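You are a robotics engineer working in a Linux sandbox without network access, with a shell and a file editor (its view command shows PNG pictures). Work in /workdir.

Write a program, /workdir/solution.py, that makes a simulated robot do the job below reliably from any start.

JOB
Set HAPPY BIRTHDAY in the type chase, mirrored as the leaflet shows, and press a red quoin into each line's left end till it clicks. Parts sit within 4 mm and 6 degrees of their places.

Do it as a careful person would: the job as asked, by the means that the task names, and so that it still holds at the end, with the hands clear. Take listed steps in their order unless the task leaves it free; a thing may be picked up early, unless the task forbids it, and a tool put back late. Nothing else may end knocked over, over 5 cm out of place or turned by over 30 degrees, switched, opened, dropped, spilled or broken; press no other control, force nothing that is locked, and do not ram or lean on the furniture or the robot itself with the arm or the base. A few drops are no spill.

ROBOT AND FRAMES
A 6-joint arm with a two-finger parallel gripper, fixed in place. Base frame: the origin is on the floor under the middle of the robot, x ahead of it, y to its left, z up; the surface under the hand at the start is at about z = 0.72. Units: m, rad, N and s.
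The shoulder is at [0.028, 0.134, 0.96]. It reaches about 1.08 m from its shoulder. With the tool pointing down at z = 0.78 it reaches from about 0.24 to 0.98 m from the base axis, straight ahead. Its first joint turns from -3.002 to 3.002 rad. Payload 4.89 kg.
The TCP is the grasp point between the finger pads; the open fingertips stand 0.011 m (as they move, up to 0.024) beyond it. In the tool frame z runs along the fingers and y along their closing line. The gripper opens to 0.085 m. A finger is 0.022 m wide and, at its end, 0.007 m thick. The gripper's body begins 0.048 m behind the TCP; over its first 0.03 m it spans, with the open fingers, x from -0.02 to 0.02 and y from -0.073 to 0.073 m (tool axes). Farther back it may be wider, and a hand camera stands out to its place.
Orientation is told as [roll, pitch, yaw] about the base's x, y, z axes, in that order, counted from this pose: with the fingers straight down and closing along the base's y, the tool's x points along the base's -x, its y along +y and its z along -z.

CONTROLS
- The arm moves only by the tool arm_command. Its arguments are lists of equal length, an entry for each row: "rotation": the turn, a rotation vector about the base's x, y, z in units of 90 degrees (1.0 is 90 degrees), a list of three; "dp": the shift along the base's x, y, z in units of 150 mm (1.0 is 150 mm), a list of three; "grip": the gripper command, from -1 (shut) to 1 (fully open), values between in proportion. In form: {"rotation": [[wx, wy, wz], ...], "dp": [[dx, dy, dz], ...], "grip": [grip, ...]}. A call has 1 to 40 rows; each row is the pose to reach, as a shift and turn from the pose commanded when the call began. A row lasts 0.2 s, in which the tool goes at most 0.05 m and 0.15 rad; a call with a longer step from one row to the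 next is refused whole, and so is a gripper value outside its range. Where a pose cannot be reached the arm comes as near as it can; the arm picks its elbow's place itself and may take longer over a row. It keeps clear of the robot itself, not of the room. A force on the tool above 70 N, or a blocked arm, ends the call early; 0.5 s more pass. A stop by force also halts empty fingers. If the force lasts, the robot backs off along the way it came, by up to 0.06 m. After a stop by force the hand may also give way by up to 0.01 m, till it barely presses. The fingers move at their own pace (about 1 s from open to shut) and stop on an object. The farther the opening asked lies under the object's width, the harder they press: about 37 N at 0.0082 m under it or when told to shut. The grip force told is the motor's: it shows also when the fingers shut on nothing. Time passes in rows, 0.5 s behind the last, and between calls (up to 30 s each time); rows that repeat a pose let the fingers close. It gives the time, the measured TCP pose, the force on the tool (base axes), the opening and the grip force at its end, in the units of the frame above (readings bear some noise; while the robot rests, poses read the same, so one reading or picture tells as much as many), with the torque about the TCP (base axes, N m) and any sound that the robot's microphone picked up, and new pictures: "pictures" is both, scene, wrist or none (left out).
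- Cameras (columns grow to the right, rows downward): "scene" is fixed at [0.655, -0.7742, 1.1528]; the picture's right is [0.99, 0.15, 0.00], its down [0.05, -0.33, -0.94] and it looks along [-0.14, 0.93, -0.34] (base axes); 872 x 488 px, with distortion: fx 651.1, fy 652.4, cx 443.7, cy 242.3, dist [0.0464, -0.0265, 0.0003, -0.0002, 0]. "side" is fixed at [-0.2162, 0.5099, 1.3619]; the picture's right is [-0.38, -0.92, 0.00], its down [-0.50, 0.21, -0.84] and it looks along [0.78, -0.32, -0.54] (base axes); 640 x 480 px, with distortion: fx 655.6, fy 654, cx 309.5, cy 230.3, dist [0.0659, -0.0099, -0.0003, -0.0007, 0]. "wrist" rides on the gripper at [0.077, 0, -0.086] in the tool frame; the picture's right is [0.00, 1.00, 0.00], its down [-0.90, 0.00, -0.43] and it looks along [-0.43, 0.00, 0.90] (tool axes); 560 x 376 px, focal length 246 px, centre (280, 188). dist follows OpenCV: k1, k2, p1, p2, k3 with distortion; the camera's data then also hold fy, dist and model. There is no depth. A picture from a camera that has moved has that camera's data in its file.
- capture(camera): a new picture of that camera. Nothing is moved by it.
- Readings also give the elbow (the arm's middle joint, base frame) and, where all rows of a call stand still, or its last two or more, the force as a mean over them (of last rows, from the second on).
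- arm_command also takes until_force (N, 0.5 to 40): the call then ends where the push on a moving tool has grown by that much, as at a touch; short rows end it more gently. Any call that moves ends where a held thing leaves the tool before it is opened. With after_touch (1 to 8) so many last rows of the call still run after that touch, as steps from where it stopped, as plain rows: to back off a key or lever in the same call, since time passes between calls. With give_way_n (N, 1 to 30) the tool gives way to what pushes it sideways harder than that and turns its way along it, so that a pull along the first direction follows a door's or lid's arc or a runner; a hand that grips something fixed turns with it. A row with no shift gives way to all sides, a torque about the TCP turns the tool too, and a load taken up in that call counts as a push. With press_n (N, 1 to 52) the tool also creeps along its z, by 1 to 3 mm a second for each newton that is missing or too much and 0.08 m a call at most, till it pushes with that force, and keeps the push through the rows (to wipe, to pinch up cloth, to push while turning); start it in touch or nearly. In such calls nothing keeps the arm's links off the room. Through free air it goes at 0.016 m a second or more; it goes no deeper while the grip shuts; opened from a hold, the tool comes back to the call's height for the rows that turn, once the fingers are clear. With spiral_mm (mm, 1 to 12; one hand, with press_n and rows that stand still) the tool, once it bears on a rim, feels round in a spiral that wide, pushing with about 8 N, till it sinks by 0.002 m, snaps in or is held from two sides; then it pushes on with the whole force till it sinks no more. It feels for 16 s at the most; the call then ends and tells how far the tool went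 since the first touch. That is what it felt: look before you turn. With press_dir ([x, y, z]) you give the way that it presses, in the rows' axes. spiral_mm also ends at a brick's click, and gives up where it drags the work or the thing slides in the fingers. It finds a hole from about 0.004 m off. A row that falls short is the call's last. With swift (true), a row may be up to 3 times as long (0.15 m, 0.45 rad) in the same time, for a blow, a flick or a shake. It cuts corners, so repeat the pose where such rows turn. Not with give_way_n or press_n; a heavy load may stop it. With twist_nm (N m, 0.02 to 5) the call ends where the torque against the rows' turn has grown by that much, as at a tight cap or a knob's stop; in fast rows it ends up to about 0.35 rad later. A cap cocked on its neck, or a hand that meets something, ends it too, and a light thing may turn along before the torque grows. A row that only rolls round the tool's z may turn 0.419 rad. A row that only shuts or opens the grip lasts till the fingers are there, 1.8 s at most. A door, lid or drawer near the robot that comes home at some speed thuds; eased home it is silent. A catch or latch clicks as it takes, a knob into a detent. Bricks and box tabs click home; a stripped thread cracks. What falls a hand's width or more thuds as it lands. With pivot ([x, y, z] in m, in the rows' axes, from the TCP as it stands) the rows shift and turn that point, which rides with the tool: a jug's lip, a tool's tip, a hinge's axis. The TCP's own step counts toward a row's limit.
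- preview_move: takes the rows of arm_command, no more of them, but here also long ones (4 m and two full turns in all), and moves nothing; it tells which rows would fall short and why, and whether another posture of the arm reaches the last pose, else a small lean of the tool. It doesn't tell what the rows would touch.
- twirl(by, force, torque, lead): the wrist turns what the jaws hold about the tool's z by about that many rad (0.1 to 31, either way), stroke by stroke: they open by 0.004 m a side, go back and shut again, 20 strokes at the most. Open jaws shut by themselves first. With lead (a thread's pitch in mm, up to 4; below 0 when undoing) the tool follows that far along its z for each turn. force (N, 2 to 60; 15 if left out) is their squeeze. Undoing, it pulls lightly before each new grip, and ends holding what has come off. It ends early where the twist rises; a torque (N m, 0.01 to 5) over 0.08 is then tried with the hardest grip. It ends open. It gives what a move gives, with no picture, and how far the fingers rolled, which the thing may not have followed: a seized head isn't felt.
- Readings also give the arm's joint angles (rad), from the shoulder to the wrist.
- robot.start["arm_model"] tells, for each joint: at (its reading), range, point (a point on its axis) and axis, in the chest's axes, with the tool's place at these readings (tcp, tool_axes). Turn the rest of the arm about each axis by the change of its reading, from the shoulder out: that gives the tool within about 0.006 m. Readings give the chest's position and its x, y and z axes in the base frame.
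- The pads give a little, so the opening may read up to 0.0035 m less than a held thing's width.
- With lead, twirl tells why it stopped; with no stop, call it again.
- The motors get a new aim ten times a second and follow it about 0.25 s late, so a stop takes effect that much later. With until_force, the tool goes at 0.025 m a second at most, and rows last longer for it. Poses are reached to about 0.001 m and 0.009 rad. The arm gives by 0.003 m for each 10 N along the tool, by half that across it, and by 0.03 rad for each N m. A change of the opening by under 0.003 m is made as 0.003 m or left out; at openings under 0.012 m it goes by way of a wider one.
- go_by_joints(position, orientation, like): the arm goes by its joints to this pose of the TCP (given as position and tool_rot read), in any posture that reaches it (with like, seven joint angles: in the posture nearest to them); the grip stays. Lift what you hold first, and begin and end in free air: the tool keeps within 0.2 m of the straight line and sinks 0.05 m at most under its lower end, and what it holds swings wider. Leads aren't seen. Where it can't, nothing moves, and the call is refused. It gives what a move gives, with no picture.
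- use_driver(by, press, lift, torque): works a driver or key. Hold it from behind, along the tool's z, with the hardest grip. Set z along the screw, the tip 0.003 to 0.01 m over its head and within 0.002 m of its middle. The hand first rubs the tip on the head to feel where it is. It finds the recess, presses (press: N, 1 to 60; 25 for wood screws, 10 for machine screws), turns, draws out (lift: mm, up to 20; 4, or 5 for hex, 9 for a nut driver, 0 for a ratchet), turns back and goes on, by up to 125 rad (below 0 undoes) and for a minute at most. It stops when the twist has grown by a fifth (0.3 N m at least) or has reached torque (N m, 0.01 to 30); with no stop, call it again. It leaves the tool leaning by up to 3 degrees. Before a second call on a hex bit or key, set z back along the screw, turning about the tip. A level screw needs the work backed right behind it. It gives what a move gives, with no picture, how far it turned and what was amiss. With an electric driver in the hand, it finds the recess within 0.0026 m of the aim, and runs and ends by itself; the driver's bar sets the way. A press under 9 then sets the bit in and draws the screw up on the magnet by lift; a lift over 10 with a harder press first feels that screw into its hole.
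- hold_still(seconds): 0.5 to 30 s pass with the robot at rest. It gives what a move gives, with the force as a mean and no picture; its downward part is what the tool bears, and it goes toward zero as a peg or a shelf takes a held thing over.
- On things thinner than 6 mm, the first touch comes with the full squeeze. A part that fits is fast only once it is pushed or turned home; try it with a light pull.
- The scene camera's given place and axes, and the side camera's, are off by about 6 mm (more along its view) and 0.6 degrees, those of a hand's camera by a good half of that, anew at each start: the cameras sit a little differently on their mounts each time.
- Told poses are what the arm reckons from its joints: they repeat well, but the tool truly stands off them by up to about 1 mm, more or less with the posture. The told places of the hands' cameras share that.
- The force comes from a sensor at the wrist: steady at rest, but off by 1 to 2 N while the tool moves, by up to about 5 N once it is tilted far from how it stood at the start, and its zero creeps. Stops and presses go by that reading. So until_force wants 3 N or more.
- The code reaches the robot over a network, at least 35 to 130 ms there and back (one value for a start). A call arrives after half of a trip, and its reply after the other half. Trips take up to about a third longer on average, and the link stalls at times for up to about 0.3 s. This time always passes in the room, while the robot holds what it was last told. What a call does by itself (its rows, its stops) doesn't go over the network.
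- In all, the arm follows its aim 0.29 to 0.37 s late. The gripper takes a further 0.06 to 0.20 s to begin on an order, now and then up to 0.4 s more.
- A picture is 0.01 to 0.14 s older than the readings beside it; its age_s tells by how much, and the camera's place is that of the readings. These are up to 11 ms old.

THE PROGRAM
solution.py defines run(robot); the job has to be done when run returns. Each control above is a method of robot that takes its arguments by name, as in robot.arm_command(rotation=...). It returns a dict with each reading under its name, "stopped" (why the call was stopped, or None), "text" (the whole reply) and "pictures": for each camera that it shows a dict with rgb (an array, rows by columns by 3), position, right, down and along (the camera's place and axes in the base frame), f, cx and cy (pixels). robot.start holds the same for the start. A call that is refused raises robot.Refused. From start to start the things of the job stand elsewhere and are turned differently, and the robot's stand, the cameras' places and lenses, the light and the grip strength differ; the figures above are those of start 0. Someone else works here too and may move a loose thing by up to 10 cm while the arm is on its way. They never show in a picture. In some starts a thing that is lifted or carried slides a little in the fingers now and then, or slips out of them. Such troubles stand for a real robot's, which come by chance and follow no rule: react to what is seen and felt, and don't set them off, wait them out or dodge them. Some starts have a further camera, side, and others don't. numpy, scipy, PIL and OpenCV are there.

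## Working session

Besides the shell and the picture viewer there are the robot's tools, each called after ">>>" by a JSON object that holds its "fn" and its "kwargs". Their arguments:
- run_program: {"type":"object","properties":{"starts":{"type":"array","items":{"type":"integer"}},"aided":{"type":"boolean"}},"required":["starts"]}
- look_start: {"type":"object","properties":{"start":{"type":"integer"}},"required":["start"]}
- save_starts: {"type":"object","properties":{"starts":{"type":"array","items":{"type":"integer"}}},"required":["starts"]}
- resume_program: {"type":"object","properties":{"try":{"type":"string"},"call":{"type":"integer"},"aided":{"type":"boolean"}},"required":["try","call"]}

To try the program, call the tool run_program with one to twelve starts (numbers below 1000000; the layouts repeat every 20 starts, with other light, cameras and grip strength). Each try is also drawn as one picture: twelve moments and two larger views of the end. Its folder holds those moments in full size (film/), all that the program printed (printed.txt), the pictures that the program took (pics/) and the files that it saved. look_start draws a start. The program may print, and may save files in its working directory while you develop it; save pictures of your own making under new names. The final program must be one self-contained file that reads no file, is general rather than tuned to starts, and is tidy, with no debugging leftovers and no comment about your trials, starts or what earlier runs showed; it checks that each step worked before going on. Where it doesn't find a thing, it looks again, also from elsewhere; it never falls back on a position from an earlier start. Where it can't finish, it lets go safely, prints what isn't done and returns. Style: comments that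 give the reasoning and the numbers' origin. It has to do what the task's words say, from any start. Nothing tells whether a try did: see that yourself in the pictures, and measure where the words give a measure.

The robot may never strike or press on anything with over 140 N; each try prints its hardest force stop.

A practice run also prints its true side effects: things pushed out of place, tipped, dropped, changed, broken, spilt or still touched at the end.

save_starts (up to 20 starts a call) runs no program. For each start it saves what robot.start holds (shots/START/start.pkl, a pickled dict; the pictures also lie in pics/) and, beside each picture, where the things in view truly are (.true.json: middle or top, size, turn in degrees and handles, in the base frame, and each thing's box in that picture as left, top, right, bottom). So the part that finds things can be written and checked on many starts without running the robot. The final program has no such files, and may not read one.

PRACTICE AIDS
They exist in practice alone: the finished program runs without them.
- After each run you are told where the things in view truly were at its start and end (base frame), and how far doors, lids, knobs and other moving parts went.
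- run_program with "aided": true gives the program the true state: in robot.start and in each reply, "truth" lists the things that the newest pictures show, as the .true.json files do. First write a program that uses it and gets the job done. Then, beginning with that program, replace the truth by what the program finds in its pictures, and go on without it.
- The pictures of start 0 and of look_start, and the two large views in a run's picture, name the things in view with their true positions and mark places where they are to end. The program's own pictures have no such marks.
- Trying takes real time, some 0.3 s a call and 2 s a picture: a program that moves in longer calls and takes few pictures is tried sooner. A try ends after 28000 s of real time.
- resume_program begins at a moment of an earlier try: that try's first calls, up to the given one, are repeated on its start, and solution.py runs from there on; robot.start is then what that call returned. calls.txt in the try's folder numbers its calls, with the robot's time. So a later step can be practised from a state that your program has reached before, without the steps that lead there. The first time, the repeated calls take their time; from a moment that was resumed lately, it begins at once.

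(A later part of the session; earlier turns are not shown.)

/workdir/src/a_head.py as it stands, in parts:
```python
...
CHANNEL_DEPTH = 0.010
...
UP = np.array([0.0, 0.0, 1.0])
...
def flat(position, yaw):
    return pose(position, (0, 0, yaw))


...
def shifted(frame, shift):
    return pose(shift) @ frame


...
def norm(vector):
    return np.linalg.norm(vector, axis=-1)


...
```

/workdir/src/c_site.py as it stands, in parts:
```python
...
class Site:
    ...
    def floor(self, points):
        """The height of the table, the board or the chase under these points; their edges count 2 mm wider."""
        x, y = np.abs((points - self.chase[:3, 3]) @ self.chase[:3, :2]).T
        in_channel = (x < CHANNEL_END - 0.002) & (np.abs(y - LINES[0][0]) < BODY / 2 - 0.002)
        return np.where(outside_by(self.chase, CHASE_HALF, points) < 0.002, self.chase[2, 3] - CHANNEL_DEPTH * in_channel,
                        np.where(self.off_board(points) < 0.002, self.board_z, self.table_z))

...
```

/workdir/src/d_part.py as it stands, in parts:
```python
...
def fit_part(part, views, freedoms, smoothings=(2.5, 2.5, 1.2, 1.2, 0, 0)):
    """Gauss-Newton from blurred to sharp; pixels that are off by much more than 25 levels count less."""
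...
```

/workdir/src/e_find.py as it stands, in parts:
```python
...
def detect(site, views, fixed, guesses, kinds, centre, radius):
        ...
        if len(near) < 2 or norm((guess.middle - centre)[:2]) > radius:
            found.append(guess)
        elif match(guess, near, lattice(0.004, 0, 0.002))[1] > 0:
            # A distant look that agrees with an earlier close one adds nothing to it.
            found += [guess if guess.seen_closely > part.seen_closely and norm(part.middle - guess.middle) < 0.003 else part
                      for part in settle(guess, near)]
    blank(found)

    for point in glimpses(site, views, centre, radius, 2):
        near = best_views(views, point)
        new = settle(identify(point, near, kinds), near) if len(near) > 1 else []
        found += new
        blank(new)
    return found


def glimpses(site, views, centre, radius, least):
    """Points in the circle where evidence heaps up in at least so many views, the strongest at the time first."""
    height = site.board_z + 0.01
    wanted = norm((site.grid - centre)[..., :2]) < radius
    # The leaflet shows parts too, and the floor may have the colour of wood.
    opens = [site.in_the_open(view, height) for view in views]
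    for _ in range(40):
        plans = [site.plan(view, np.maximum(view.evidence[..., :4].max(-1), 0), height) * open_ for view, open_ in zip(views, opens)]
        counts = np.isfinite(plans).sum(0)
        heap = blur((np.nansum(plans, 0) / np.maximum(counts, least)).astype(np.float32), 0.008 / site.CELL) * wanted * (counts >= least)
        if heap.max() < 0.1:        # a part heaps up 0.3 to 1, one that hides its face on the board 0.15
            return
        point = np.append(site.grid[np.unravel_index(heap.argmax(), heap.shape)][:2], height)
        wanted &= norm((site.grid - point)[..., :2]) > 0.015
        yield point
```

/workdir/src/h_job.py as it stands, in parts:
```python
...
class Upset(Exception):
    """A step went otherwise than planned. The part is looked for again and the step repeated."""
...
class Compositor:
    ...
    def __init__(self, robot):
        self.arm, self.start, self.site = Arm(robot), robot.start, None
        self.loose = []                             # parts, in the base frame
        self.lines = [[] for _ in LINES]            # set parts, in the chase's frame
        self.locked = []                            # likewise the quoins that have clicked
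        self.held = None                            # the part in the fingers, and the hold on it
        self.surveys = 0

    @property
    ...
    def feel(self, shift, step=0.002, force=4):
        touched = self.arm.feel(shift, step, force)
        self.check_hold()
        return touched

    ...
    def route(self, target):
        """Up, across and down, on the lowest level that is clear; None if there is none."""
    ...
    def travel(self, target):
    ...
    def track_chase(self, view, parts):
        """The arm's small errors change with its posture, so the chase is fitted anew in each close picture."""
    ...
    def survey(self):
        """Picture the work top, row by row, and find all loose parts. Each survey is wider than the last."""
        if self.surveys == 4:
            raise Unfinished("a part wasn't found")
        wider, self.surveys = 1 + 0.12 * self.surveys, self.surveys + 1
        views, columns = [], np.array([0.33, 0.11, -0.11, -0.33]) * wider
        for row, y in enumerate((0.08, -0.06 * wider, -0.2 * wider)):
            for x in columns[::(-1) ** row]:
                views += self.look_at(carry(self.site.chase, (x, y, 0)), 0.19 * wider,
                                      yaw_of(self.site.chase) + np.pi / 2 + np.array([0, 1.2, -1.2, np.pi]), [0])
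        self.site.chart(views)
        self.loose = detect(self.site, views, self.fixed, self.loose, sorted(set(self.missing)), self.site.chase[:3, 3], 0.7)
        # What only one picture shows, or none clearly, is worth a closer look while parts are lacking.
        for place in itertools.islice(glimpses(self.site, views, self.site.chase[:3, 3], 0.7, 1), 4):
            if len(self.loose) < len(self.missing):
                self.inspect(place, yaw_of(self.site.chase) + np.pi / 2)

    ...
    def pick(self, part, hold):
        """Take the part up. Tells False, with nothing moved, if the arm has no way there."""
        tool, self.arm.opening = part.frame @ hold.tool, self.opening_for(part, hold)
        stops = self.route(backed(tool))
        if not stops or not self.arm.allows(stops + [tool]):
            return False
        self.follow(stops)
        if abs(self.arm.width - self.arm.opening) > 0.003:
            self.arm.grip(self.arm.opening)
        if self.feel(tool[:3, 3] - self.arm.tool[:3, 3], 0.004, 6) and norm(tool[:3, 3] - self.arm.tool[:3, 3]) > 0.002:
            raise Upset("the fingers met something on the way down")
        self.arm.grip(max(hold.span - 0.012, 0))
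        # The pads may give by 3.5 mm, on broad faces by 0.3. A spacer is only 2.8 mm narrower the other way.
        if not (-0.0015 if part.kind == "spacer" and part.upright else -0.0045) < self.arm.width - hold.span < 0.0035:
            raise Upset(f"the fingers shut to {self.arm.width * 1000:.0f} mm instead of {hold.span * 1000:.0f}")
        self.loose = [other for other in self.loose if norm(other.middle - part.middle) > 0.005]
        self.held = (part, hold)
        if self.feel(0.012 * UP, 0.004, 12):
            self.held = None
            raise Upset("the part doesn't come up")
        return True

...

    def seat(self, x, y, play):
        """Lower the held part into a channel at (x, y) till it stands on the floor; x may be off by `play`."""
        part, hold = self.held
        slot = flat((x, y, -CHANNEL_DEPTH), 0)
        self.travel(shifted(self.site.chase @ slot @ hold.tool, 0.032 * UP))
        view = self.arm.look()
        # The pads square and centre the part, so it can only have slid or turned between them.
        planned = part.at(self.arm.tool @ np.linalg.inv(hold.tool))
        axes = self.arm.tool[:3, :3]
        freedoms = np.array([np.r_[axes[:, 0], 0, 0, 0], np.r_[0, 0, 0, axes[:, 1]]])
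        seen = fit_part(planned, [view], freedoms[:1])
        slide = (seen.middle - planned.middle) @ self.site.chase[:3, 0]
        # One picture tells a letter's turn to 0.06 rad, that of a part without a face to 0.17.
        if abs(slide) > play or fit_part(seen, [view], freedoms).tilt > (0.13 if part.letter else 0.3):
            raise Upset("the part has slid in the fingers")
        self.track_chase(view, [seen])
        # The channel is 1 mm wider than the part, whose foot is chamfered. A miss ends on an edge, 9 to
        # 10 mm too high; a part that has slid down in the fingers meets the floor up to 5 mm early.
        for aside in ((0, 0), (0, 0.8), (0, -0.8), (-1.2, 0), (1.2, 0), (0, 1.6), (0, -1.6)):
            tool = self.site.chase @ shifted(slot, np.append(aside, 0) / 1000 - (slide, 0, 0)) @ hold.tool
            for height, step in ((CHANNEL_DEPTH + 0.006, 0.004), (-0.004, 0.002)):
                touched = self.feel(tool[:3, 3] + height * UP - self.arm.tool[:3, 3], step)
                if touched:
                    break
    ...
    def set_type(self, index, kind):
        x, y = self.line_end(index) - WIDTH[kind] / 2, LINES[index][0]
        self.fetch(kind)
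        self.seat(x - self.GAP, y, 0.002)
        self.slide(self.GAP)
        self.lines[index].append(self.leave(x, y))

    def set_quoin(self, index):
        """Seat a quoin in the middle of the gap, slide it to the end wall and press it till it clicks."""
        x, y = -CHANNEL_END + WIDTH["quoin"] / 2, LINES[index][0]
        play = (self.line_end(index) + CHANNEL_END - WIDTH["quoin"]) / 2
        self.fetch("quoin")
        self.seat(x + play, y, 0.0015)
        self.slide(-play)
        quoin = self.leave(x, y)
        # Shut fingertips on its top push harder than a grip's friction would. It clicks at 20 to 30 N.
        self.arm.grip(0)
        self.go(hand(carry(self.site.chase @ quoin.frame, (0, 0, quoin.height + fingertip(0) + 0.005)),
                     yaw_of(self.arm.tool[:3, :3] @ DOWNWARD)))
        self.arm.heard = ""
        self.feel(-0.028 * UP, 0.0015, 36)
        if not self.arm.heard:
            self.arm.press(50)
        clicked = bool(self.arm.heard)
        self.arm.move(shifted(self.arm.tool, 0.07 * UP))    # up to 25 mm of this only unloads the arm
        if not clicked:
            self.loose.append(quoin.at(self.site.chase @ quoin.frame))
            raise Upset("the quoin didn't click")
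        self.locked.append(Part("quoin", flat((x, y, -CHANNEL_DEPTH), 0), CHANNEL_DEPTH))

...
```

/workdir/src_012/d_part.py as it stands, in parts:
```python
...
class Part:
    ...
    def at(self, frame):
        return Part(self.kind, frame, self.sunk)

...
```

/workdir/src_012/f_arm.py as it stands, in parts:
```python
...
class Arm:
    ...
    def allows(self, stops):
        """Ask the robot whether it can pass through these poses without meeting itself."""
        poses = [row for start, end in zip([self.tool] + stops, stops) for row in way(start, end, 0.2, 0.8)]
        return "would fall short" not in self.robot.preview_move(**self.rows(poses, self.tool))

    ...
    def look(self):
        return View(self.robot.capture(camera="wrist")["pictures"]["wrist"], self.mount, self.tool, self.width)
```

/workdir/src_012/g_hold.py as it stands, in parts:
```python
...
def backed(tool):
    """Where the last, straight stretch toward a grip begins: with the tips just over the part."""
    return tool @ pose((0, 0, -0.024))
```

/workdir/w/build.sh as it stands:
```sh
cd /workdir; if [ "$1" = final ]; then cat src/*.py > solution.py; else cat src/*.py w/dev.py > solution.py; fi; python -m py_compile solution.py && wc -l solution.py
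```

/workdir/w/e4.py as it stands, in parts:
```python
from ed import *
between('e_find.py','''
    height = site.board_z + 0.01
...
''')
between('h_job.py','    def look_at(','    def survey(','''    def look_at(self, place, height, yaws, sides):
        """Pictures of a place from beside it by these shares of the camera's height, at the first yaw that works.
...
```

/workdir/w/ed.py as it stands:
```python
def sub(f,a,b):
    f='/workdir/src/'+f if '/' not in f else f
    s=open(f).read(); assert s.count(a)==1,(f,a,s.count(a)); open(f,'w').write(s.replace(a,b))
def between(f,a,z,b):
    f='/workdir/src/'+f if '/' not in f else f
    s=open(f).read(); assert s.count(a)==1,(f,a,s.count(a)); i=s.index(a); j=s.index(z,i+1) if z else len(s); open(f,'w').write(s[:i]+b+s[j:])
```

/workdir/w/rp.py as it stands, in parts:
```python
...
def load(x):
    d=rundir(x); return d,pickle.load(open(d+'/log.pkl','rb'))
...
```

View /workdir/w/m.png

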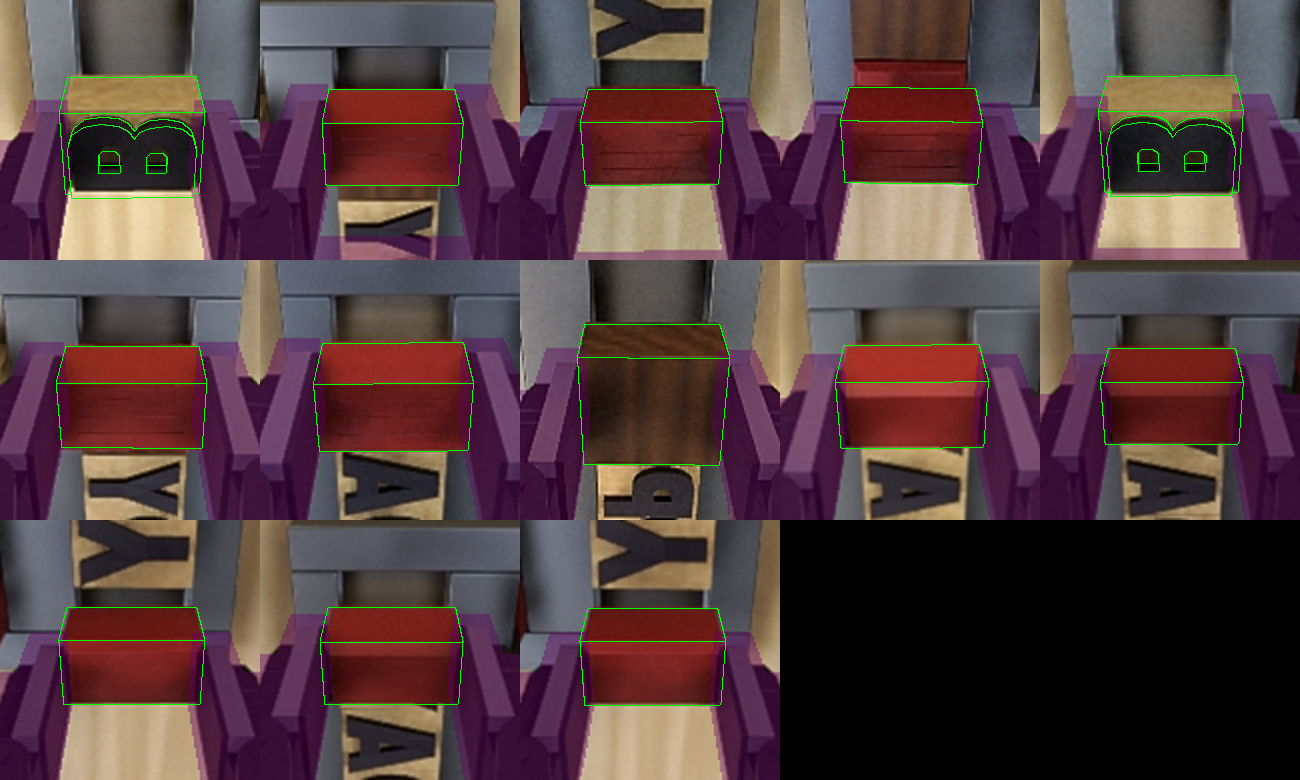

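```bash
cd /workdir/w; cat > e5.py <<'E'
from ed import *
between('h_job.py','    def seat(self, x, y, play):','        self.track_chase(view, [seen])','''    def seat(self, x, y):
        """Lower the held part into a channel at (x, y) till it stands on the floor."""
        part, hold = self.held
        slot = flat((x, y, -CHANNEL_DEPTH), 0)
        self.travel(shifted(self.site.chase @ slot @ hold.tool, 0.032 * UP))
        view = self.arm.look()
        # The pads square and centre the part, so it can only have slid between them. One picture can't tell
        # a slide along the line from one downward, so only as much is made good as the chamfers forgive.
        planned = part.at(self.arm.tool @ np.linalg.inv(hold.tool))
        seen = fit_part(planned, [view], np.array([np.r_[self.arm.tool[:3, 0], 0, 0, 0]]))
        slide = (seen.middle - planned.middle) @ self.site.chase[:3, 0]
        if abs(slide) > 0.0021:
            raise Upset("the part has slid in the fingers")
''')
sub('h_job.py','self.seat(x - self.GAP, y, 0.002)','self.seat(x - self.GAP, y)')
sub('h_job.py','self.seat(x + play, y, 0.0015)','self.seat(x + play, y)')
sub('h_job.py','''        self.surveys = 0
''','''        self.failed_grips = []                      # tool poses that aren't tried a second time
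        self.surveys = 0
''')
sub('h_job.py','''        stops = self.route(backed(tool))
        if not stops or not self.arm.allows(stops + [tool]):
            return False
''','''        tried = any(norm(failed[:3, 3] - tool[:3, 3]) < 0.002 and np.abs(failed - tool).max() < 0.07 for failed in self.failed_grips)
        stops = not tried and self.route(backed(tool))
        if not stops or not self.arm.allows(stops + [tool]):
            return False
        self.failed_grips.append(tool)
''')
sub('h_job.py','''        if self.feel(tool[:3, 3] - self.arm.tool[:3, 3], 0.004, 6) and norm(tool[:3, 3] - self.arm.tool[:3, 3]) > 0.002:
            raise Upset("the fingers met something on the way down")
''','''        self.feel(tool[:3, 3] - self.arm.tool[:3, 3], 0.004, 6)
        if norm(tool[:3, 3] - self.arm.tool[:3, 3]) > 0.0025:
            raise Upset("the fingers didn't get down round the part")
''')
sub('h_job.py','''        self.loose = [other for other in self.loose if norm(other.middle - part.middle) > 0.005]
        self.held = (part, hold)
''','''        self.failed_grips.pop()
        self.loose = [other for other in self.loose if norm(other.middle - part.middle) > 0.005]
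        self.held = (part, hold)
''')
sub('h_job.py','Tells False, with nothing moved, if the arm has no way there.','Tells False, with nothing moved, if the arm has no way there or this grip has failed before.')
sub('e_find.py','def glimpses(site, views, centre, radius, least):','def glimpses(site, views, centre, radius, least, apart):')
sub('e_find.py','[..., :2]) > 0.015\n        yield','[..., :2]) > apart\n        yield')
sub('e_find.py','centre, radius, 2):','centre, radius, 2, 0.015):')
sub('h_job.py','0.7, 1), 4):','0.7, 1, 0.06), 5):')
E
python e5.py; python - <<'E'
import glob,pickle,numpy as np
# how close does the approach 'feel' end to its aim normally?
E=[]
for d in sorted(glob.glob('/workdir/runs/012*')):
    log=pickle.load(open(d+'/log.pkl','rb')); last=None
    for n,(name,k,r) in enumerate(log):
        if name=='arm_command' and k.get('until_force')==6 and abs(k['dp'][-1][2])*150>10:
            E.append((np.linalg.norm(last+np.array(k['dp'][-1])*0.15-r['position'])*1000,bool(r['stopped'])))
        if 'position' in r: last=np.array(r['position'])
print(len(E),np.percentile([e[0] for e in E],[50,90,99]),[e for e in E if e[0]>1.5 or e[1]])
E
sh build.sh
```

```text
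217 [0.59112289 0.91297672 1.1879838 ] [(np.float64(26.48472613995006), False)]
1644 solution.py
```

>>> {"fn": "run_program", "kwargs": {"starts": [240,267,254,256,237,238,239,245,242,243]}}

```text
start 240: the program ran to its end; ended at 88 s after 188 calls; force stops 0; side effects: none; picture: runs/013_start240/film.png
truly, at the start (base frame, m): spacing block middle [0.388, 0.391, 0.738], turned -23.0 degrees; letter h block middle [0.752, -0.002, 0.741], turned -45.0 degrees; letter a block middle [0.412, 0.291, 0.741], turned 130.0 degrees; letter p block middle [0.798, -0.049, 0.741], turned -45.0 degrees; letter p block middle [0.5, 0.457, 0.739], turned -57.0 degrees; letter y block middle [0.705, 0.045, 0.741], turned -45.0 degrees; spacing block middle [0.597, 0.337, 0.738], turned -52.0 degrees; letter b block middle [0.579, -0.169, 0.732], turned 27.0 degrees; letter i block middle [0.28, 0.29, 0.741], turned -25.0 degrees; letter r block middle [0.534, -0.075, 0.732], turned -169.0 degrees; letter t block middle [0.436, 0.506, 0.741], turned -18.0 degrees; letter h block middle [0.681, -0.095, 0.741], turned 140.0 degrees; letter d block middle [0.337, 0.426, 0.741], turned -9.0 degrees; letter a block middle [0.812, 0.058, 0.741], turned -45.0 degrees; letter y block middle [0.349, 0.339, 0.741], turned 106.0 degrees; spring quoin middle [0.803, 0.127, 0.739], turned -24.0 degrees
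truly, at the end (base frame, m): spacing block middle [0.388, 0.391, 0.738], turned -23.0 degrees; letter h block middle [0.752, -0.002, 0.741], turned -45.0 degrees; letter a block middle [0.412, 0.291, 0.741], turned 130.0 degrees; letter p block middle [0.798, -0.049, 0.741], turned -45.0 degrees; letter p block middle [0.5, 0.457, 0.739], turned -57.0 degrees; letter y block middle [0.705, 0.045, 0.741], turned -45.0 degrees; spacing block middle [0.597, 0.337, 0.738], turned -52.0 degrees; letter b block middle [0.579, -0.169, 0.732], turned 27.0 degrees; letter i block middle [0.28, 0.29, 0.741], turned -25.0 degrees; letter r block middle [0.534, -0.075, 0.732], turned -169.0 degrees; letter t block middle [0.436, 0.506, 0.741], turned -18.0 degrees; letter h block middle [0.681, -0.095, 0.741], turned 140.0 degrees; letter d block middle [0.337, 0.426, 0.741], turned -9.0 degrees; letter a block middle [0.812, 0.058, 0.741], turned -45.0 degrees; letter y block middle [0.349, 0.339, 0.741], turned 106.0 degrees; spring quoin middle [0.803, 0.127, 0.739], turned -24.0 degrees
lur((np.nansum(plans, 0) / np.maximum(counts, least)).astype(np.float32), 0.008 / site.CELL) * wanted * (counts >= least)
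           ~~~~^^^^^^^^^^^^^^^^^^^^^^^^^^^^^^^^^^^^^^^^^^^^^^^^^^^^^^^^^^^^^^^^^^^^^^^^^^^^^^^^^^^^^^^^^
  File "solution.py", line 227, in blur
    return cv2.GaussianBlur(image, (0, 0), sigma) if sigma > 0 else image
           ~~~~~~~~~~~~~~~~^^^^^^^^^^^^^^^^^^^^^^
cv2.error: OpenCV(4.12.0) :-1: error: (-5:Bad argument) in function 'GaussianBlur'
> Overload resolution failed:
>  - src is not a numpy array, neither a scalar
>  - Expected Ptr<cv::UMat> for argument 'src'

start 267: the program ran to its end; ended at 882 s after 655 calls; force stops 0; side effects: none; picture: runs/013_start267/film.png
truly, at the start (base frame, m): spacing block middle [0.283, 0.571, 0.738], turned -171.0 degrees; letter h block middle [0.733, 0.58, 0.741], turned 0.0 degrees; letter a block middle [0.291, 0.445, 0.741], turned 80.0 degrees; letter p block middle [0.799, 0.58, 0.741], turned 0.0 degrees; letter p block middle [0.236, 0.727, 0.738], turned 48.0 degrees; letter y block middle [0.67, 0.552, 0.741], turned -100.0 degrees; spacing block middle [0.516, 0.719, 0.738], turned -106.0 degrees; letter b block middle [0.719, 0.442, 0.741], turned 101.0 degrees; letter i block middle [0.151, 0.51, 0.741], turned 167.0 degrees; letter r block middle [0.815, 0.43, 0.738], turned 22.0 degrees; letter t block middle [0.097, 0.676, 0.734], turned -6.0 degrees; letter h block middle [0.631, 0.451, 0.741], turned 179.0 degrees; letter d block middle [0.141, 0.603, 0.741], turned 154.0 degrees; letter a block middle [0.733, 0.665, 0.741], turned 0.0 degrees; letter y block middle [0.205, 0.382, 0.732], turned -82.0 degrees; spring quoin middle [0.644, 0.693, 0.739], turned 178.0 degrees
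truly, at the end (base frame, m): spacing block middle [0.41, 0.591, 0.743], turned 180.0 degrees; letter h block middle [0.492, 0.529, 0.746], turned 0.0 degrees; letter a block middle [0.518, 0.591, 0.746], turned 0.0 degrees; letter p block middle [0.466, 0.591, 0.746], turned 0.0 degrees; letter p block middle [0.491, 0.59, 0.746], turned 0.0 degrees; letter y block middle [0.44, 0.591, 0.746], turned 0.0 degrees; spacing block middle [0.577, 0.591, 0.743], turned 180.0 degrees; letter b block middle [0.581, 0.529, 0.746], turned 0.0 degrees; letter i block middle [0.562, 0.529, 0.746], turned 180.0 degrees; letter r block middle [0.542, 0.529, 0.746], turned 0.0 degrees; letter t block middle [0.517, 0.529, 0.746], turned 0.0 degrees; letter h block middle [0.546, 0.59, 0.746], turned 180.0 degrees; letter d block middle [0.464, 0.53, 0.746], turned 0.0 degrees; letter a block middle [0.435, 0.53, 0.746], turned 0.0 degrees; letter y block middle [0.407, 0.529, 0.746], turned 0.0 degrees; spring quoin middle [0.382, 0.591, 0.745], turned 180.0 degrees
122 179s PRINT A: the part slipped out of the fingers
141 212s PRINT A: moving it to a free spot first
224 312s PRINT P: moving it to a free spot first
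399 547s PRINT T: moving it to a free spot first
419 571s PRINT Y: moving it to a free spot first
517 703s PRINT A: moving it to a free spot first
654 878s PRINT HAPPY BIRTHDAY is set and both quoins have clicked.

start 254: the program ran to its end; ended at 787 s after 820 calls; force stops 0; side effects: none; picture: runs/013_start254/film.png
truly, at the start (base frame, m): spacing block middle [0.077, 0.564, 0.738], turned 146.0 degrees; letter h block middle [0.583, 0.53, 0.741], turned 0.0 degrees; letter a block middle [0.352, 0.325, 0.732], turned -76.0 degrees; letter p block middle [0.649, 0.53, 0.741], turned 0.0 degrees; letter p block middle [0.01, 0.578, 0.741], turned -110.0 degrees; letter y block middle [0.517, 0.53, 0.741], turned 0.0 degrees; spacing block middle [0.141, 0.583, 0.738], turned 167.0 degrees; letter b block middle [0.512, 0.421, 0.741], turned -79.0 degrees; letter i block middle [0.087, 0.244, 0.732], turned 31.0 degrees; letter r block middle [0.624, 0.381, 0.738], turned -56.0 degrees; letter t block middle [0.147, 0.53, 0.741], turned 0.0 degrees; letter h block middle [0.518, 0.244, 0.732], turned 27.0 degrees; letter d block middle [-0.014, 0.521, 0.741], turned -4.0 degrees; letter a block middle [0.583, 0.615, 0.741], turned 0.0 degrees; letter y block middle [0.077, 0.4, 0.741], turned -103.0 degrees; spring quoin middle [0.478, 0.637, 0.739], turned -76.0 degrees
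truly, at the end (base frame, m): spacing block middle [0.26, 0.541, 0.743], turned 180.0 degrees; letter h block middle [0.396, 0.541, 0.746], turned 0.0 degrees; letter a block middle [0.368, 0.541, 0.746], turned 0.0 degrees; letter p block middle [0.341, 0.541, 0.746], turned 0.0 degrees; letter p block middle [0.316, 0.541, 0.746], turned 0.0 degrees; letter y block middle [0.29, 0.541, 0.746], turned 0.0 degrees; spacing block middle [0.427, 0.541, 0.743], turned 180.0 degrees; letter b block middle [0.431, 0.48, 0.746], turned 0.0 degrees; letter i block middle [0.412, 0.479, 0.746], turned 0.0 degrees; letter r block middle [0.392, 0.479, 0.746], turned 0.0 degrees; letter t block middle [0.367, 0.479, 0.746], turned 0.0 degrees; letter h block middle [0.342, 0.479, 0.746], turned 0.0 degrees; letter d block middle [0.314, 0.48, 0.746], turned 0.0 degrees; letter a block middle [0.285, 0.48, 0.746], turned 0.0 degrees; letter y block middle [0.257, 0.479, 0.746], turned 0.0 degrees; spring quoin middle [0.232, 0.541, 0.745], turned 0.0 degrees
283 324s PRINT B: the part slipped out of the fingers
303 358s PRINT A: moving it to a free spot first
309 367s PRINT B: the fingers shut to 24 mm instead of 36
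329 400s PRINT B: moving it to a free spot first
399 460s PRINT I: moving it to a free spot first
819 783s PRINT HAPPY BIRTHDAY is set and both quoins have clicked.

start 256: the program ran to its end; ended at 769 s after 685 calls; force stops 0; side effects: none; picture: runs/013_start256/film.png
truly, at the start (base frame, m): spacing block middle [0.454, 0.497, 0.738], turned 37.0 degrees; letter h block middle [0.787, -0.037, 0.741], turned -45.0 degrees; letter a block middle [0.361, 0.169, 0.737], turned 152.0 degrees; letter p block middle [0.834, -0.084, 0.741], turned -45.0 degrees; letter p block middle [0.47, 0.325, 0.741], turned -150.0 degrees; letter y block middle [0.722, 0.013, 0.741], turned 23.0 degrees; spacing block middle [0.709, 0.165, 0.738], turned -124.0 degrees; letter b block middle [0.652, -0.135, 0.733], turned 137.0 degrees; letter i block middle [0.266, 0.206, 0.732], turned -157.0 degrees; letter r block middle [0.759, -0.104, 0.741], turned 64.0 degrees; letter t block middle [0.479, 0.271, 0.741], turned -45.0 degrees; letter h block middle [0.641, -0.071, 0.741], turned -141.0 degrees; letter d block middle [0.385, 0.364, 0.741], turned -45.0 degrees; letter a block middle [0.847, 0.023, 0.741], turned -45.0 degrees; letter y block middle [0.331, 0.304, 0.741], turned 102.0 degrees; spring quoin middle [0.8, 0.069, 0.739], turned -45.0 degrees
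truly, at the end (base frame, m): spacing block middle [0.566, 0.199, 0.743], turned -44.0 degrees; letter h block middle [0.58, 0.097, 0.746], turned -45.0 degrees; letter a block middle [0.642, 0.123, 0.746], turned -45.0 degrees; letter p block middle [0.606, 0.159, 0.746], turned -45.0 degrees; letter p block middle [0.623, 0.142, 0.746], turned -45.0 degrees; letter y block middle [0.587, 0.177, 0.746], turned -45.0 degrees; spacing block middle [0.684, 0.081, 0.743], turned -45.0 degrees; letter b block middle [0.643, 0.034, 0.746], turned -45.0 degrees; letter i block middle [0.63, 0.048, 0.746], turned 135.0 degrees; letter r block middle [0.616, 0.062, 0.746], turned -45.0 degrees; letter t block middle [0.598, 0.079, 0.746], turned -45.0 degrees; letter h block middle [0.662, 0.102, 0.746], turned -45.0 degrees; letter d block middle [0.561, 0.117, 0.746], turned -45.0 degrees; letter a block middle [0.541, 0.137, 0.746], turned -45.0 degrees; letter y block middle [0.52, 0.157, 0.746], turned -45.0 degrees; spring quoin middle [0.546, 0.219, 0.745], turned -45.0 degrees
68 94s PRINT spacer: the fingers shut to 24 mm instead of 36
147 214s PRINT A: moving it to a free spot first
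390 405s PRINT B: moving it to a free spot first
684 765s PRINT HAPPY BIRTHDAY is set and both quoins have clicked.

start 237: the program ran to its end; ended at 701 s after 541 calls; force stops 0; side effects: none; picture: runs/013_start237/film.png
truly, at the start (base frame, m): spacing block middle [0.181, 0.58, 0.738], turned 0.0 degrees; letter h block middle [0.683, 0.58, 0.741], turned 0.0 degrees; letter a block middle [0.368, 0.408, 0.732], turned 9.0 degrees; letter p block middle [0.749, 0.58, 0.741], turned 0.0 degrees; letter p block middle [0.139, 0.629, 0.741], turned -117.0 degrees; letter y block middle [0.597, 0.561, 0.741], turned 116.0 degrees; spacing block middle [0.494, 0.687, 0.738], turned 72.0 degrees; letter b block middle [0.771, 0.388, 0.732], turned 60.0 degrees; letter i block middle [0.191, 0.446, 0.741], turned -139.0 degrees; letter r block middle [0.606, 0.363, 0.732], turned -54.0 degrees; letter t block middle [0.263, 0.59, 0.741], turned 142.0 degrees; letter h block middle [0.753, 0.488, 0.741], turned -167.0 degrees; letter d block middle [0.109, 0.566, 0.741], turned 136.0 degrees; letter a block middle [0.683, 0.665, 0.741], turned 0.0 degrees; letter y block middle [0.13, 0.37, 0.732], turned -99.0 degrees; spring quoin middle [0.574, 0.68, 0.739], turned -48.0 degrees
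truly, at the end (base frame, m): spacing block middle [0.36, 0.591, 0.743], turned 0.0 degrees; letter h block middle [0.496, 0.591, 0.746], turned 0.0 degrees; letter a block middle [0.468, 0.591, 0.746], turned 0.0 degrees; letter p block middle [0.416, 0.591, 0.746], turned 0.0 degrees; letter p block middle [0.441, 0.591, 0.746], turned 0.0 degrees; letter y block middle [0.39, 0.591, 0.746], turned 0.0 degrees; spacing block middle [0.527, 0.591, 0.743], turned 0.0 degrees; letter b block middle [0.531, 0.529, 0.746], turned 0.0 degrees; letter i block middle [0.512, 0.529, 0.746], turned -180.0 degrees; letter r block middle [0.492, 0.529, 0.746], turned 0.0 degrees; letter t block middle [0.467, 0.53, 0.746], turned 0.0 degrees; letter h block middle [0.442, 0.529, 0.746], turned -180.0 degrees; letter d block middle [0.414, 0.53, 0.746], turned 0.0 degrees; letter a block middle [0.385, 0.529, 0.746], turned 0.0 degrees; letter y block middle [0.357, 0.53, 0.746], turned 0.0 degrees; spring quoin middle [0.332, 0.591, 0.745], turned 0.0 degrees
402 525s PRINT A: moving it to a free spot first
540 697s PRINT HAPPY BIRTHDAY is set and both quoins have clicked.

start 238: the program ran to its end; ended at 696 s after 548 calls; force stops 0; side effects: none; picture: runs/013_start238/film.png
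truly, at the start (base frame, m): spacing block middle [0.036, 0.605, 0.738], turned 124.0 degrees; letter h block middle [0.633, 0.53, 0.741], turned 0.0 degrees; letter a block middle [0.338, 0.394, 0.741], turned 86.0 degrees; letter p block middle [0.699, 0.53, 0.741], turned 0.0 degrees; letter p block middle [0.125, 0.616, 0.741], turned 87.0 degrees; letter y block middle [0.567, 0.53, 0.741], turned 0.0 degrees; spacing block middle [0.434, 0.655, 0.738], turned -102.0 degrees; letter b block middle [0.535, 0.391, 0.741], turned -121.0 degrees; letter i block middle [0.05, 0.463, 0.741], turned 160.0 degrees; letter r block middle [0.703, 0.409, 0.741], turned 155.0 degrees; letter t block middle [0.208, 0.57, 0.741], turned 175.0 degrees; letter h block middle [0.609, 0.445, 0.741], turned -159.0 degrees; letter d block middle [0.062, 0.685, 0.737], turned -165.0 degrees; letter a block middle [0.633, 0.615, 0.741], turned 0.0 degrees; letter y block middle [0.138, 0.426, 0.741], turned 54.0 degrees; spring quoin middle [0.484, 0.653, 0.739], turned 7.0 degrees
truly, at the end (base frame, m): spacing block middle [0.31, 0.54, 0.743], turned 180.0 degrees; letter h block middle [0.392, 0.479, 0.746], turned 0.0 degrees; letter a block middle [0.418, 0.541, 0.746], turned 0.0 degrees; letter p block middle [0.366, 0.541, 0.746], turned 0.0 degrees; letter p block middle [0.391, 0.54, 0.746], turned 0.0 degrees; letter y block middle [0.34, 0.541, 0.746], turned 0.0 degrees; spacing block middle [0.477, 0.541, 0.743], turned 180.0 degrees; letter b block middle [0.481, 0.479, 0.746], turned 0.0 degrees; letter i block middle [0.462, 0.479, 0.746], turned 180.0 degrees; letter r block middle [0.442, 0.479, 0.746], turned 0.0 degrees; letter t block middle [0.417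, 0.479, 0.746], turned 0.0 degrees; letter h block middle [0.446, 0.541, 0.746], turned 180.0 degrees; letter d block middle [0.364, 0.479, 0.746], turned 0.0 degrees; letter a block middle [0.335, 0.479, 0.746], turned 0.0 degrees; letter y block middle [0.307, 0.479, 0.746], turned 0.0 degrees; spring quoin middle [0.282, 0.541, 0.745], turned 0.0 degrees
547 692s PRINT HAPPY BIRTHDAY is set and both quoins have clicked.

start 239: the program ran to its end; ended at 821 s after 607 calls; force stops 0; side effects: none; picture: runs/013_start239/film.png
truly, at the start (base frame, m): spacing block middle [0.223, 0.732, 0.736], turned -139.0 degrees; letter h block middle [0.733, 0.58, 0.741], turned 0.0 degrees; letter a block middle [0.335, 0.42, 0.736], turned 45.0 degrees; letter p block middle [0.799, 0.58, 0.741], turned 0.0 degrees; letter p block middle [0.158, 0.726, 0.739], turned 19.0 degrees; letter y block middle [0.639, 0.575, 0.741], turned 173.0 degrees; spacing block middle [0.583, 0.704, 0.738], turned 13.0 degrees; letter b block middle [0.738, 0.434, 0.739], turned -32.0 degrees; letter i block middle [0.204, 0.376, 0.732], turned -27.0 degrees; letter r block middle [0.799, 0.495, 0.741], turned 0.0 degrees; letter t block middle [0.297, 0.58, 0.741], turned 0.0 degrees; letter h block middle [0.81, 0.434, 0.739], turned -43.0 degrees; letter d block middle [0.233, 0.582, 0.741], turned -83.0 degrees; letter a block middle [0.733, 0.665, 0.741], turned 0.0 degrees; letter y block middle [0.188, 0.46, 0.741], turned 155.0 degrees; spring quoin middle [0.669, 0.689, 0.739], turned -26.0 degrees
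truly, at the end (base frame, m): spacing block middle [0.41, 0.591, 0.743], turned 180.0 degrees; letter h block middle [0.546, 0.591, 0.746], turned 0.0 degrees; letter a block middle [0.518, 0.591, 0.746], turned 0.0 degrees; letter p block middle [0.466, 0.59, 0.746], turned 0.0 degrees; letter p block middle [0.491, 0.591, 0.746], turned 0.0 degrees; letter y block middle [0.44, 0.59, 0.746], turned 0.0 degrees; spacing block middle [0.577, 0.591, 0.743], turned 0.0 degrees; letter b block middle [0.581, 0.529, 0.746], turned 0.0 degrees; letter i block middle [0.562, 0.53, 0.746], turned 0.0 degrees; letter r block middle [0.542, 0.53, 0.746], turned 0.0 degrees; letter t block middle [0.517, 0.53, 0.746], turned 0.0 degrees; letter h block middle [0.492, 0.53, 0.746], turned 0.0 degrees; letter d block middle [0.464, 0.53, 0.746], turned 0.0 degrees; letter a block middle [0.435, 0.53, 0.746], turned 0.0 degrees; letter y block middle [0.407, 0.529, 0.746], turned 0.0 degrees; spring quoin middle [0.382, 0.529, 0.745], turned 0.0 degrees
162 206s PRINT P: moving it to a free spot first
379 521s PRINT H: the part has slid in the fingers
442 612s PRINT A: moving it to a free spot first
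547 752s PRINT quoin: moving it to a free spot first
606 817s PRINT HAPPY BIRTHDAY is set and both quoins have clicked.

start 245: the program ran to its end; ended at 789 s after 798 calls; force stops 0; side effects: none; picture: runs/013_start245/film.png
truly, at the start (base frame, m): spacing block middle [0.131, 0.53, 0.738], turned 0.0 degrees; letter h block middle [0.633, 0.53, 0.741], turned 0.0 degrees; letter a block middle [0.346, 0.405, 0.741], turned -119.0 degrees; letter p block middle [0.699, 0.53, 0.741], turned 0.0 degrees; letter p block middle [0.039, 0.651, 0.741], turned 116.0 degrees; letter y block middle [0.567, 0.53, 0.741], turned 0.0 degrees; spacing block middle [0.243, 0.607, 0.738], turned -178.0 degrees; letter b block middle [0.546, 0.361, 0.732], turned -70.0 degrees; letter i block middle [0.054, 0.405, 0.741], turned 141.0 degrees; letter r block middle [0.607, 0.236, 0.732], turned 100.0 degrees; letter t block middle [0.137, 0.583, 0.741], turned -123.0 degrees; letter h block middle [0.661, 0.438, 0.741], turned 35.0 degrees; letter d block middle [0.036, 0.533, 0.741], turned 134.0 degrees; letter a block middle [0.633, 0.615, 0.741], turned 0.0 degrees; letter y block middle [0.14, 0.249, 0.732], turned -55.0 degrees; spring quoin middle [0.546, 0.591, 0.739], turned 150.0 degrees
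truly, at the end (base frame, m): spacing block middle [0.31, 0.541, 0.743], turned 0.0 degrees; letter h block middle [0.446, 0.541, 0.746], turned 0.0 degrees; letter a block middle [0.418, 0.541, 0.746], turned 0.0 degrees; letter p block middle [0.391, 0.541, 0.746], turned 0.0 degrees; letter p block middle [0.366, 0.541, 0.746], turned 0.0 degrees; letter y block middle [0.34, 0.541, 0.746], turned 0.0 degrees; spacing block middle [0.477, 0.541, 0.743], turned 180.0 degrees; letter b block middle [0.481, 0.479, 0.746], turned 0.0 degrees; letter i block middle [0.462, 0.479, 0.746], turned 180.0 degrees; letter r block middle [0.442, 0.479, 0.746], turned 0.0 degrees; letter t block middle [0.417, 0.479, 0.746], turned 0.0 degrees; letter h block middle [0.392, 0.479, 0.746], turned 0.0 degrees; letter d block middle [0.364, 0.48, 0.746], turned 0.0 degrees; letter a block middle [0.335, 0.479, 0.746], turned 0.0 degrees; letter y block middle [0.307, 0.479, 0.746], turned 0.0 degrees; spring quoin middle [0.281, 0.541, 0.745], turned 180.0 degrees
178 187s PRINT P: the fingers shut to 24 mm instead of 36
399 461s PRINT T: the part slipped out of the fingers
419 486s PRINT T: moving it to a free spot first
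562 649s PRINT Y: moving it to a free spot first
797 785s PRINT HAPPY BIRTHDAY is set and both quoins have clicked.

start 242: the program ran to its end; ended at 667 s after 516 calls; force stops 0; side effects: none; picture: runs/013_start242/film.png
truly, at the start (base frame, m): spacing block middle [0.081, 0.63, 0.738], turned 0.0 degrees; letter h block middle [0.583, 0.63, 0.741], turned 0.0 degrees; letter a block middle [0.15, 0.609, 0.741], turned 74.0 degrees; letter p block middle [0.649, 0.63, 0.741], turned 0.0 degrees; letter p block middle [-0.026, 0.69, 0.741], turned -170.0 degrees; letter y block middle [0.51, 0.577, 0.741], turned -6.0 degrees; spacing block middle [0.168, 0.733, 0.738], turned -76.0 degrees; letter b block middle [0.525, 0.453, 0.732], turned 177.0 degrees; letter i block middle [0.011, 0.416, 0.732], turned -15.0 degrees; letter r block middle [0.639, 0.413, 0.732], turned 158.0 degrees; letter t block middle [0.14, 0.655, 0.741], turned 98.0 degrees; letter h block middle [0.609, 0.515, 0.741], turned -155.0 degrees; letter d block middle [0.099, 0.759, 0.741], turned 142.0 degrees; letter a block middle [0.583, 0.715, 0.741], turned 0.0 degrees; letter y block middle [0.062, 0.41, 0.732], turned -35.0 degrees; spring quoin middle [0.458, 0.714, 0.739], turned -148.0 degrees
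truly, at the end (base frame, m): spacing block middle [0.26, 0.641, 0.743], turned 1.0 degrees; letter h block middle [0.396, 0.641, 0.746], turned 0.0 degrees; letter a block middle [0.368, 0.641, 0.746], turned 0.0 degrees; letter p block middle [0.341, 0.64, 0.746], turned 0.0 degrees; letter p block middle [0.316, 0.64, 0.746], turned 0.0 degrees; letter y block middle [0.29, 0.641, 0.746], turned 0.0 degrees; spacing block middle [0.427, 0.641, 0.743], turned -180.0 degrees; letter b block middle [0.431, 0.58, 0.746], turned 0.0 degrees; letter i block middle [0.412, 0.579, 0.746], turned 0.0 degrees; letter r block middle [0.392, 0.58, 0.746], turned 0.0 degrees; letter t block middle [0.367, 0.579, 0.746], turned 0.0 degrees; letter h block middle [0.342, 0.579, 0.746], turned -180.0 degrees; letter d block middle [0.314, 0.579, 0.746], turned 0.0 degrees; letter a block middle [0.285, 0.579, 0.746], turned 0.0 degrees; letter y block middle [0.257, 0.579, 0.746], turned 0.0 degrees; spring quoin middle [0.232, 0.641, 0.745], turned -180.0 degrees
515 663s PRINT HAPPY BIRTHDAY is set and both quoins have clicked.

start 243: the program ran to its end; ended at 623 s after 516 calls; force stops 0; side effects: none; picture: runs/013_start243/film.png
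truly, at the start (base frame, m): spacing block middle [0.484, 0.424, 0.738], turned 129.0 degrees; letter h block middle [0.787, -0.037, 0.741], turned -45.0 degrees; letter a block middle [0.395, 0.179, 0.741], turned 116.0 degrees; letter p block middle [0.834, -0.084, 0.741], turned -45.0 degrees; letter p block middle [0.457, 0.381, 0.741], turned -129.0 degrees; letter y block middle [0.74, 0.009, 0.741], turned -45.0 degrees; spacing block middle [0.63, 0.255, 0.738], turned 17.0 degrees; letter b block middle [0.727, -0.097, 0.741], turned -45.0 degrees; letter i block middle [0.339, 0.216, 0.741], turned -93.0 degrees; letter r block middle [0.779, -0.165, 0.741], turned -45.0 degrees; letter t block middle [0.511, 0.278, 0.741], turned 13.0 degrees; letter h block middle [0.567, -0.117, 0.732], turned -19.0 degrees; letter d block middle [0.33, 0.368, 0.741], turned -75.0 degrees; letter a block middle [0.847, 0.023, 0.741], turned -45.0 degrees; letter y block middle [0.281, 0.238, 0.732], turned -150.0 degrees; spring quoin middle [0.787, 0.128, 0.739], turned -91.0 degrees
truly, at the end (base frame, m): spacing block middle [0.566, 0.199, 0.743], turned 135.0 degrees; letter h block middle [0.58, 0.097, 0.746], turned -45.0 degrees; letter a block middle [0.642, 0.122, 0.746], turned -45.0 degrees; letter p block middle [0.606, 0.159, 0.746], turned -45.0 degrees; letter p block middle [0.623, 0.141, 0.746], turned -45.0 degrees; letter y block middle [0.588, 0.177, 0.746], turned -45.0 degrees; spacing block middle [0.684, 0.08, 0.743], turned -45.0 degrees; letter b block middle [0.644, 0.034, 0.746], turned -45.0 degrees; letter i block middle [0.63, 0.048, 0.746], turned -45.0 degrees; letter r block middle [0.616, 0.062, 0.746], turned -45.0 degrees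; letter t block middle [0.598, 0.079, 0.746], turned -45.0 degrees; letter h block middle [0.663, 0.102, 0.746], turned -45.0 degrees; letter d block middle [0.561, 0.117, 0.746], turned -45.0 degrees; letter a block middle [0.541, 0.137, 0.746], turned -45.0 degrees; letter y block middle [0.52, 0.157, 0.746], turned -45.0 degrees; spring quoin middle [0.546, 0.219, 0.745], turned -46.0 degrees
515 620s PRINT HAPPY BIRTHDAY is set and both quoins have clicked.
```

```bash
cd /workdir/w; cut -c1-900 ../runs/013_start240/dbg.txt | head -12; for s in 254 239 267; do echo == $s; grep "PRINT\|pick\|put_down\|look_again\|survey\|inspect" ../runs/013_start$s/dbg.txt | cut -c1-150 | grep -B1 -A2 PRINT | grep -v "^--" | head -40; done; tail -qn1 ../runs/013*/dbg.txt
```

```text
20 24s find_chase ([559.9, 161.2, 744.0], np.float64(-0.786), [1.1, 3.0, 13.1, -1.2, 2.6, -2.8])
68 51s survey (17, ['spacer[388, 391, 738] yaw157 tilt0', 'spacer[597, 337, 738] yaw128 tilt0', 'P[499, 457, 738] yaw-56 tilt25', 'R[534, -75, 730] yaw-168 tilt0', 'B[579, -169, 730] yaw27 tilt0', 'A[812, 58, 739] yaw-45 tilt0', 'H[681, -95, 739] yaw140 tilt0', 'D[337, 427, 739] yaw-9 tilt0', 'T[436, 506, 739] yaw-19 tilt0', 'H[752, -2, 739] yaw135 tilt0', 'quoin[436, 357, 739] yaw21 tilt0', 'quoin[804, 128, 739] yaw155 tilt0', 'P[798, -49, 739] yaw-45 tilt0', 'A[412, 291, 739] yaw130 tilt0', 'Y[349, 340, 739] yaw106 tilt0', 'I[280, 290, 739] yaw155 tilt0', 'Y[705, 45, 739] yaw-45 tilt0'])
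188 51s Traceback (most recent call last):
  File "solution.py", line 1640, in run
    try: _run(rec)
         ~~~~^^^^^
  File "solution.py", line 1593, in run
    job.work()
    ~~~~~~~~^^
  File "solution.py", line 1574, in work
    self.persist(kind, self.set_type, index, kind)
    ~~~~~~~~~~~~^^^^^^^^^^^^^^^^^^^^^^^^^^^^^^^^^^
== 254
280 321s pick (True, 'B[512, 421, 739] yaw-79 tilt0', [0.0, 0.0, 35.1], 35.9)
283 324s PRINT B: the part slipped out of the fingers
297 339s inspect (10, 10)
303 358s inspect (10, 10)
303 358s look_again ('A[486, 437, 744] yaw-25 tilt90', 'A[486, 438, 744] yaw-37 tilt90*')
303 358s PRINT A: moving it to a free spot first
309 367s PRINT B: the fingers shut to 24 mm instead of 36
323 381s inspect (10, 10)
329 400s inspect (10, 10)
329 400s look_again ('R[573, 424, 742] yaw-42 tilt90', 'B[573, 424, 742] yaw-116 tilt90*')
329 400s PRINT B: moving it to a free spot first
337 415s pick (True, 'B[573, 424, 742] yaw-116 tilt90*', [-13.1, 0.0, 28.0], 35.9)
344 426s put_down B[521, 483, 739] yaw-6 tilt0
399 460s pick (False, 'I[87, 245, 730] yaw-150 tilt0', [-6.0, 0.0, 35.1], 44.7)
399 460s PRINT I: moving it to a free spot first
403 460s pick (False, 'I[87, 245, 730] yaw30 tilt0*', [0.0, 0.0, 32.3], 44.7)
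407 460s pick (False, 'I[87, 245, 730] yaw30 tilt0*', [0.0, 0.0, 31.1], 44.7)
791 753s pick (True, 'quoin[52, 637, 739] yaw13 tilt0', [-2.5, 0.0, 35.1], 35.9)
819 783s PRINT HAPPY BIRTHDAY is set and both quoins have clicked.
== 239
162 206s look_again ('P[798, 580, 738] yaw0 tilt0*', 'P[798, 580, 738] yaw-0 tilt0*')
162 206s PRINT P: moving it to a free spot first
170 220s pick (True, 'P[798, 580, 738] yaw-0 tilt0*', [-3.4, 0.0, 30.8], 36.0)
177 230s put_down P[670, 490, 738] yaw-0 tilt0
374 516s pick (True, 'H[810, 434, 736] yaw-43 tilt22', [0.0, 0.0, 35.1], 36.0)
379 521s PRINT H: the part has slid in the fingers
386 531s put_down H[481, 386, 729] yaw-0 tilt0
392 534s inspect (6, 6)
442 612s look_again ('A[733, 665, 738] yaw0 tilt0', 'A[732, 664, 738] yaw-0 tilt0*')
442 612s PRINT A: moving it to a free spot first
446 612s pick (False, 'A[732, 664, 738] yaw-0 tilt0*', [0.0, -12.5, 31.4], 45.0)
453 632s pick (True, 'A[732, 664, 738] yaw-0 tilt0*', [-12.4, 0.0, 30.8], 36.0)
547 752s look_again ('quoin[668, 689, 738] yaw154 tilt0*', 'quoin[669, 689, 738] yaw154 tilt0*')
547 752s PRINT quoin: moving it to a free spot first
551 752s pick (False, 'quoin[669, 689, 738] yaw154 tilt0*', [3.4, 0.0, 30.8], 0.0)
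558 763s pick (True, 'quoin[669, 689, 738] yaw154 tilt0*', [0.0, 3.6, 31.9], 20.1)
578 786s pick (True, 'quoin[671, 512, 738] yaw-25 tilt0', [-2.5, 0.0, 35.1], 36.0)
606 817s PRINT HAPPY BIRTHDAY is set and both quoins have clicked.
== 267
119 175s pick (True, 'A[291, 445, 739] yaw80 tilt0', [0.0, 0.0, 35.1], 36.0)
122 179s PRINT A: the part slipped out of the fingers
135 193s inspect (15, 15)
141 212s inspect (15, 15)
141 212s look_again ('A[453, 551, 754] yaw21 tilt0', 'A[453, 551, 754] yaw22 tilt0*')
141 212s PRINT A: moving it to a free spot first
145 212s pick (False, 'A[453, 551, 754] yaw22 tilt0*', [0.0, 0.0, 31.7], 23.6)
149 212s pick (False, 'A[453, 551, 754] yaw22 tilt0*', [0.0, 0.0, 31.1], 23.6)
224 312s look_again ('P[799, 579, 739] yaw-0 tilt0', 'P[799, 580, 739] yaw-0 tilt0*')
224 312s PRINT P: moving it to a free spot first
232 327s pick (True, 'P[799, 580, 739] yaw-0 tilt0*', [-3.4, 0.0, 30.8], 36.0)
239 337s put_down P[628, 385, 730] yaw-0 tilt0
399 547s look_again ('H[96, 678, 731] yaw169 tilt69', 'T[100, 676, 732] yaw164 tilt90*')
399 547s PRINT T: moving it to a free spot first
406 557s pick (True, 'T[100, 676, 732] yaw164 tilt90*', [21.1, 0.0, 5.0], 36.0)
413 567s put_down T[293, 617, 741] yaw164 tilt90
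419 571s look_again ('T[293, 617, 741] yaw164 tilt90', 'Y[290, 618, 743] yaw-2 tilt90*')
419 571s PRINT Y: moving it to a free spot first
427 587s pick (True, 'Y[290, 618, 743] yaw-2 tilt90*', [12.4, 0.0, 28.0], 36.0)
434 599s put_down Y[293, 533, 739] yaw-6 tilt0
517 703s look_again ('A[733, 665, 739] yaw1 tilt0', 'A[734, 665, 739] yaw-0 tilt0*')
517 703s PRINT A: moving it to a free spot first
524 715s pick (True, 'A[734, 665, 739] yaw-0 tilt0*', [0.0, -7.0, 30.6], 29.6)
531 725s put_down A[671, 511, 739] yaw-0 tilt0
623 842s pick (True, 'quoin[200, 622, 739] yaw-22 tilt0', [-2.5, 0.0, 35.1], 36.0)
654 878s PRINT HAPPY BIRTHDAY is set and both quoins have clicked.
541 701s real 1582 cpu 108
548 696s real 1645 cpu 180
607 821s real 1793 cpu 209
188 51s real 515 cpu 66
516 667s real 1589 cpu 135
516 623s real 1581 cpu 149
798 789s real 1792 cpu 140
820 787s real 1700 cpu 112
685 769s real 1745 cpu 171
655 882s real 1897 cpu 234
```

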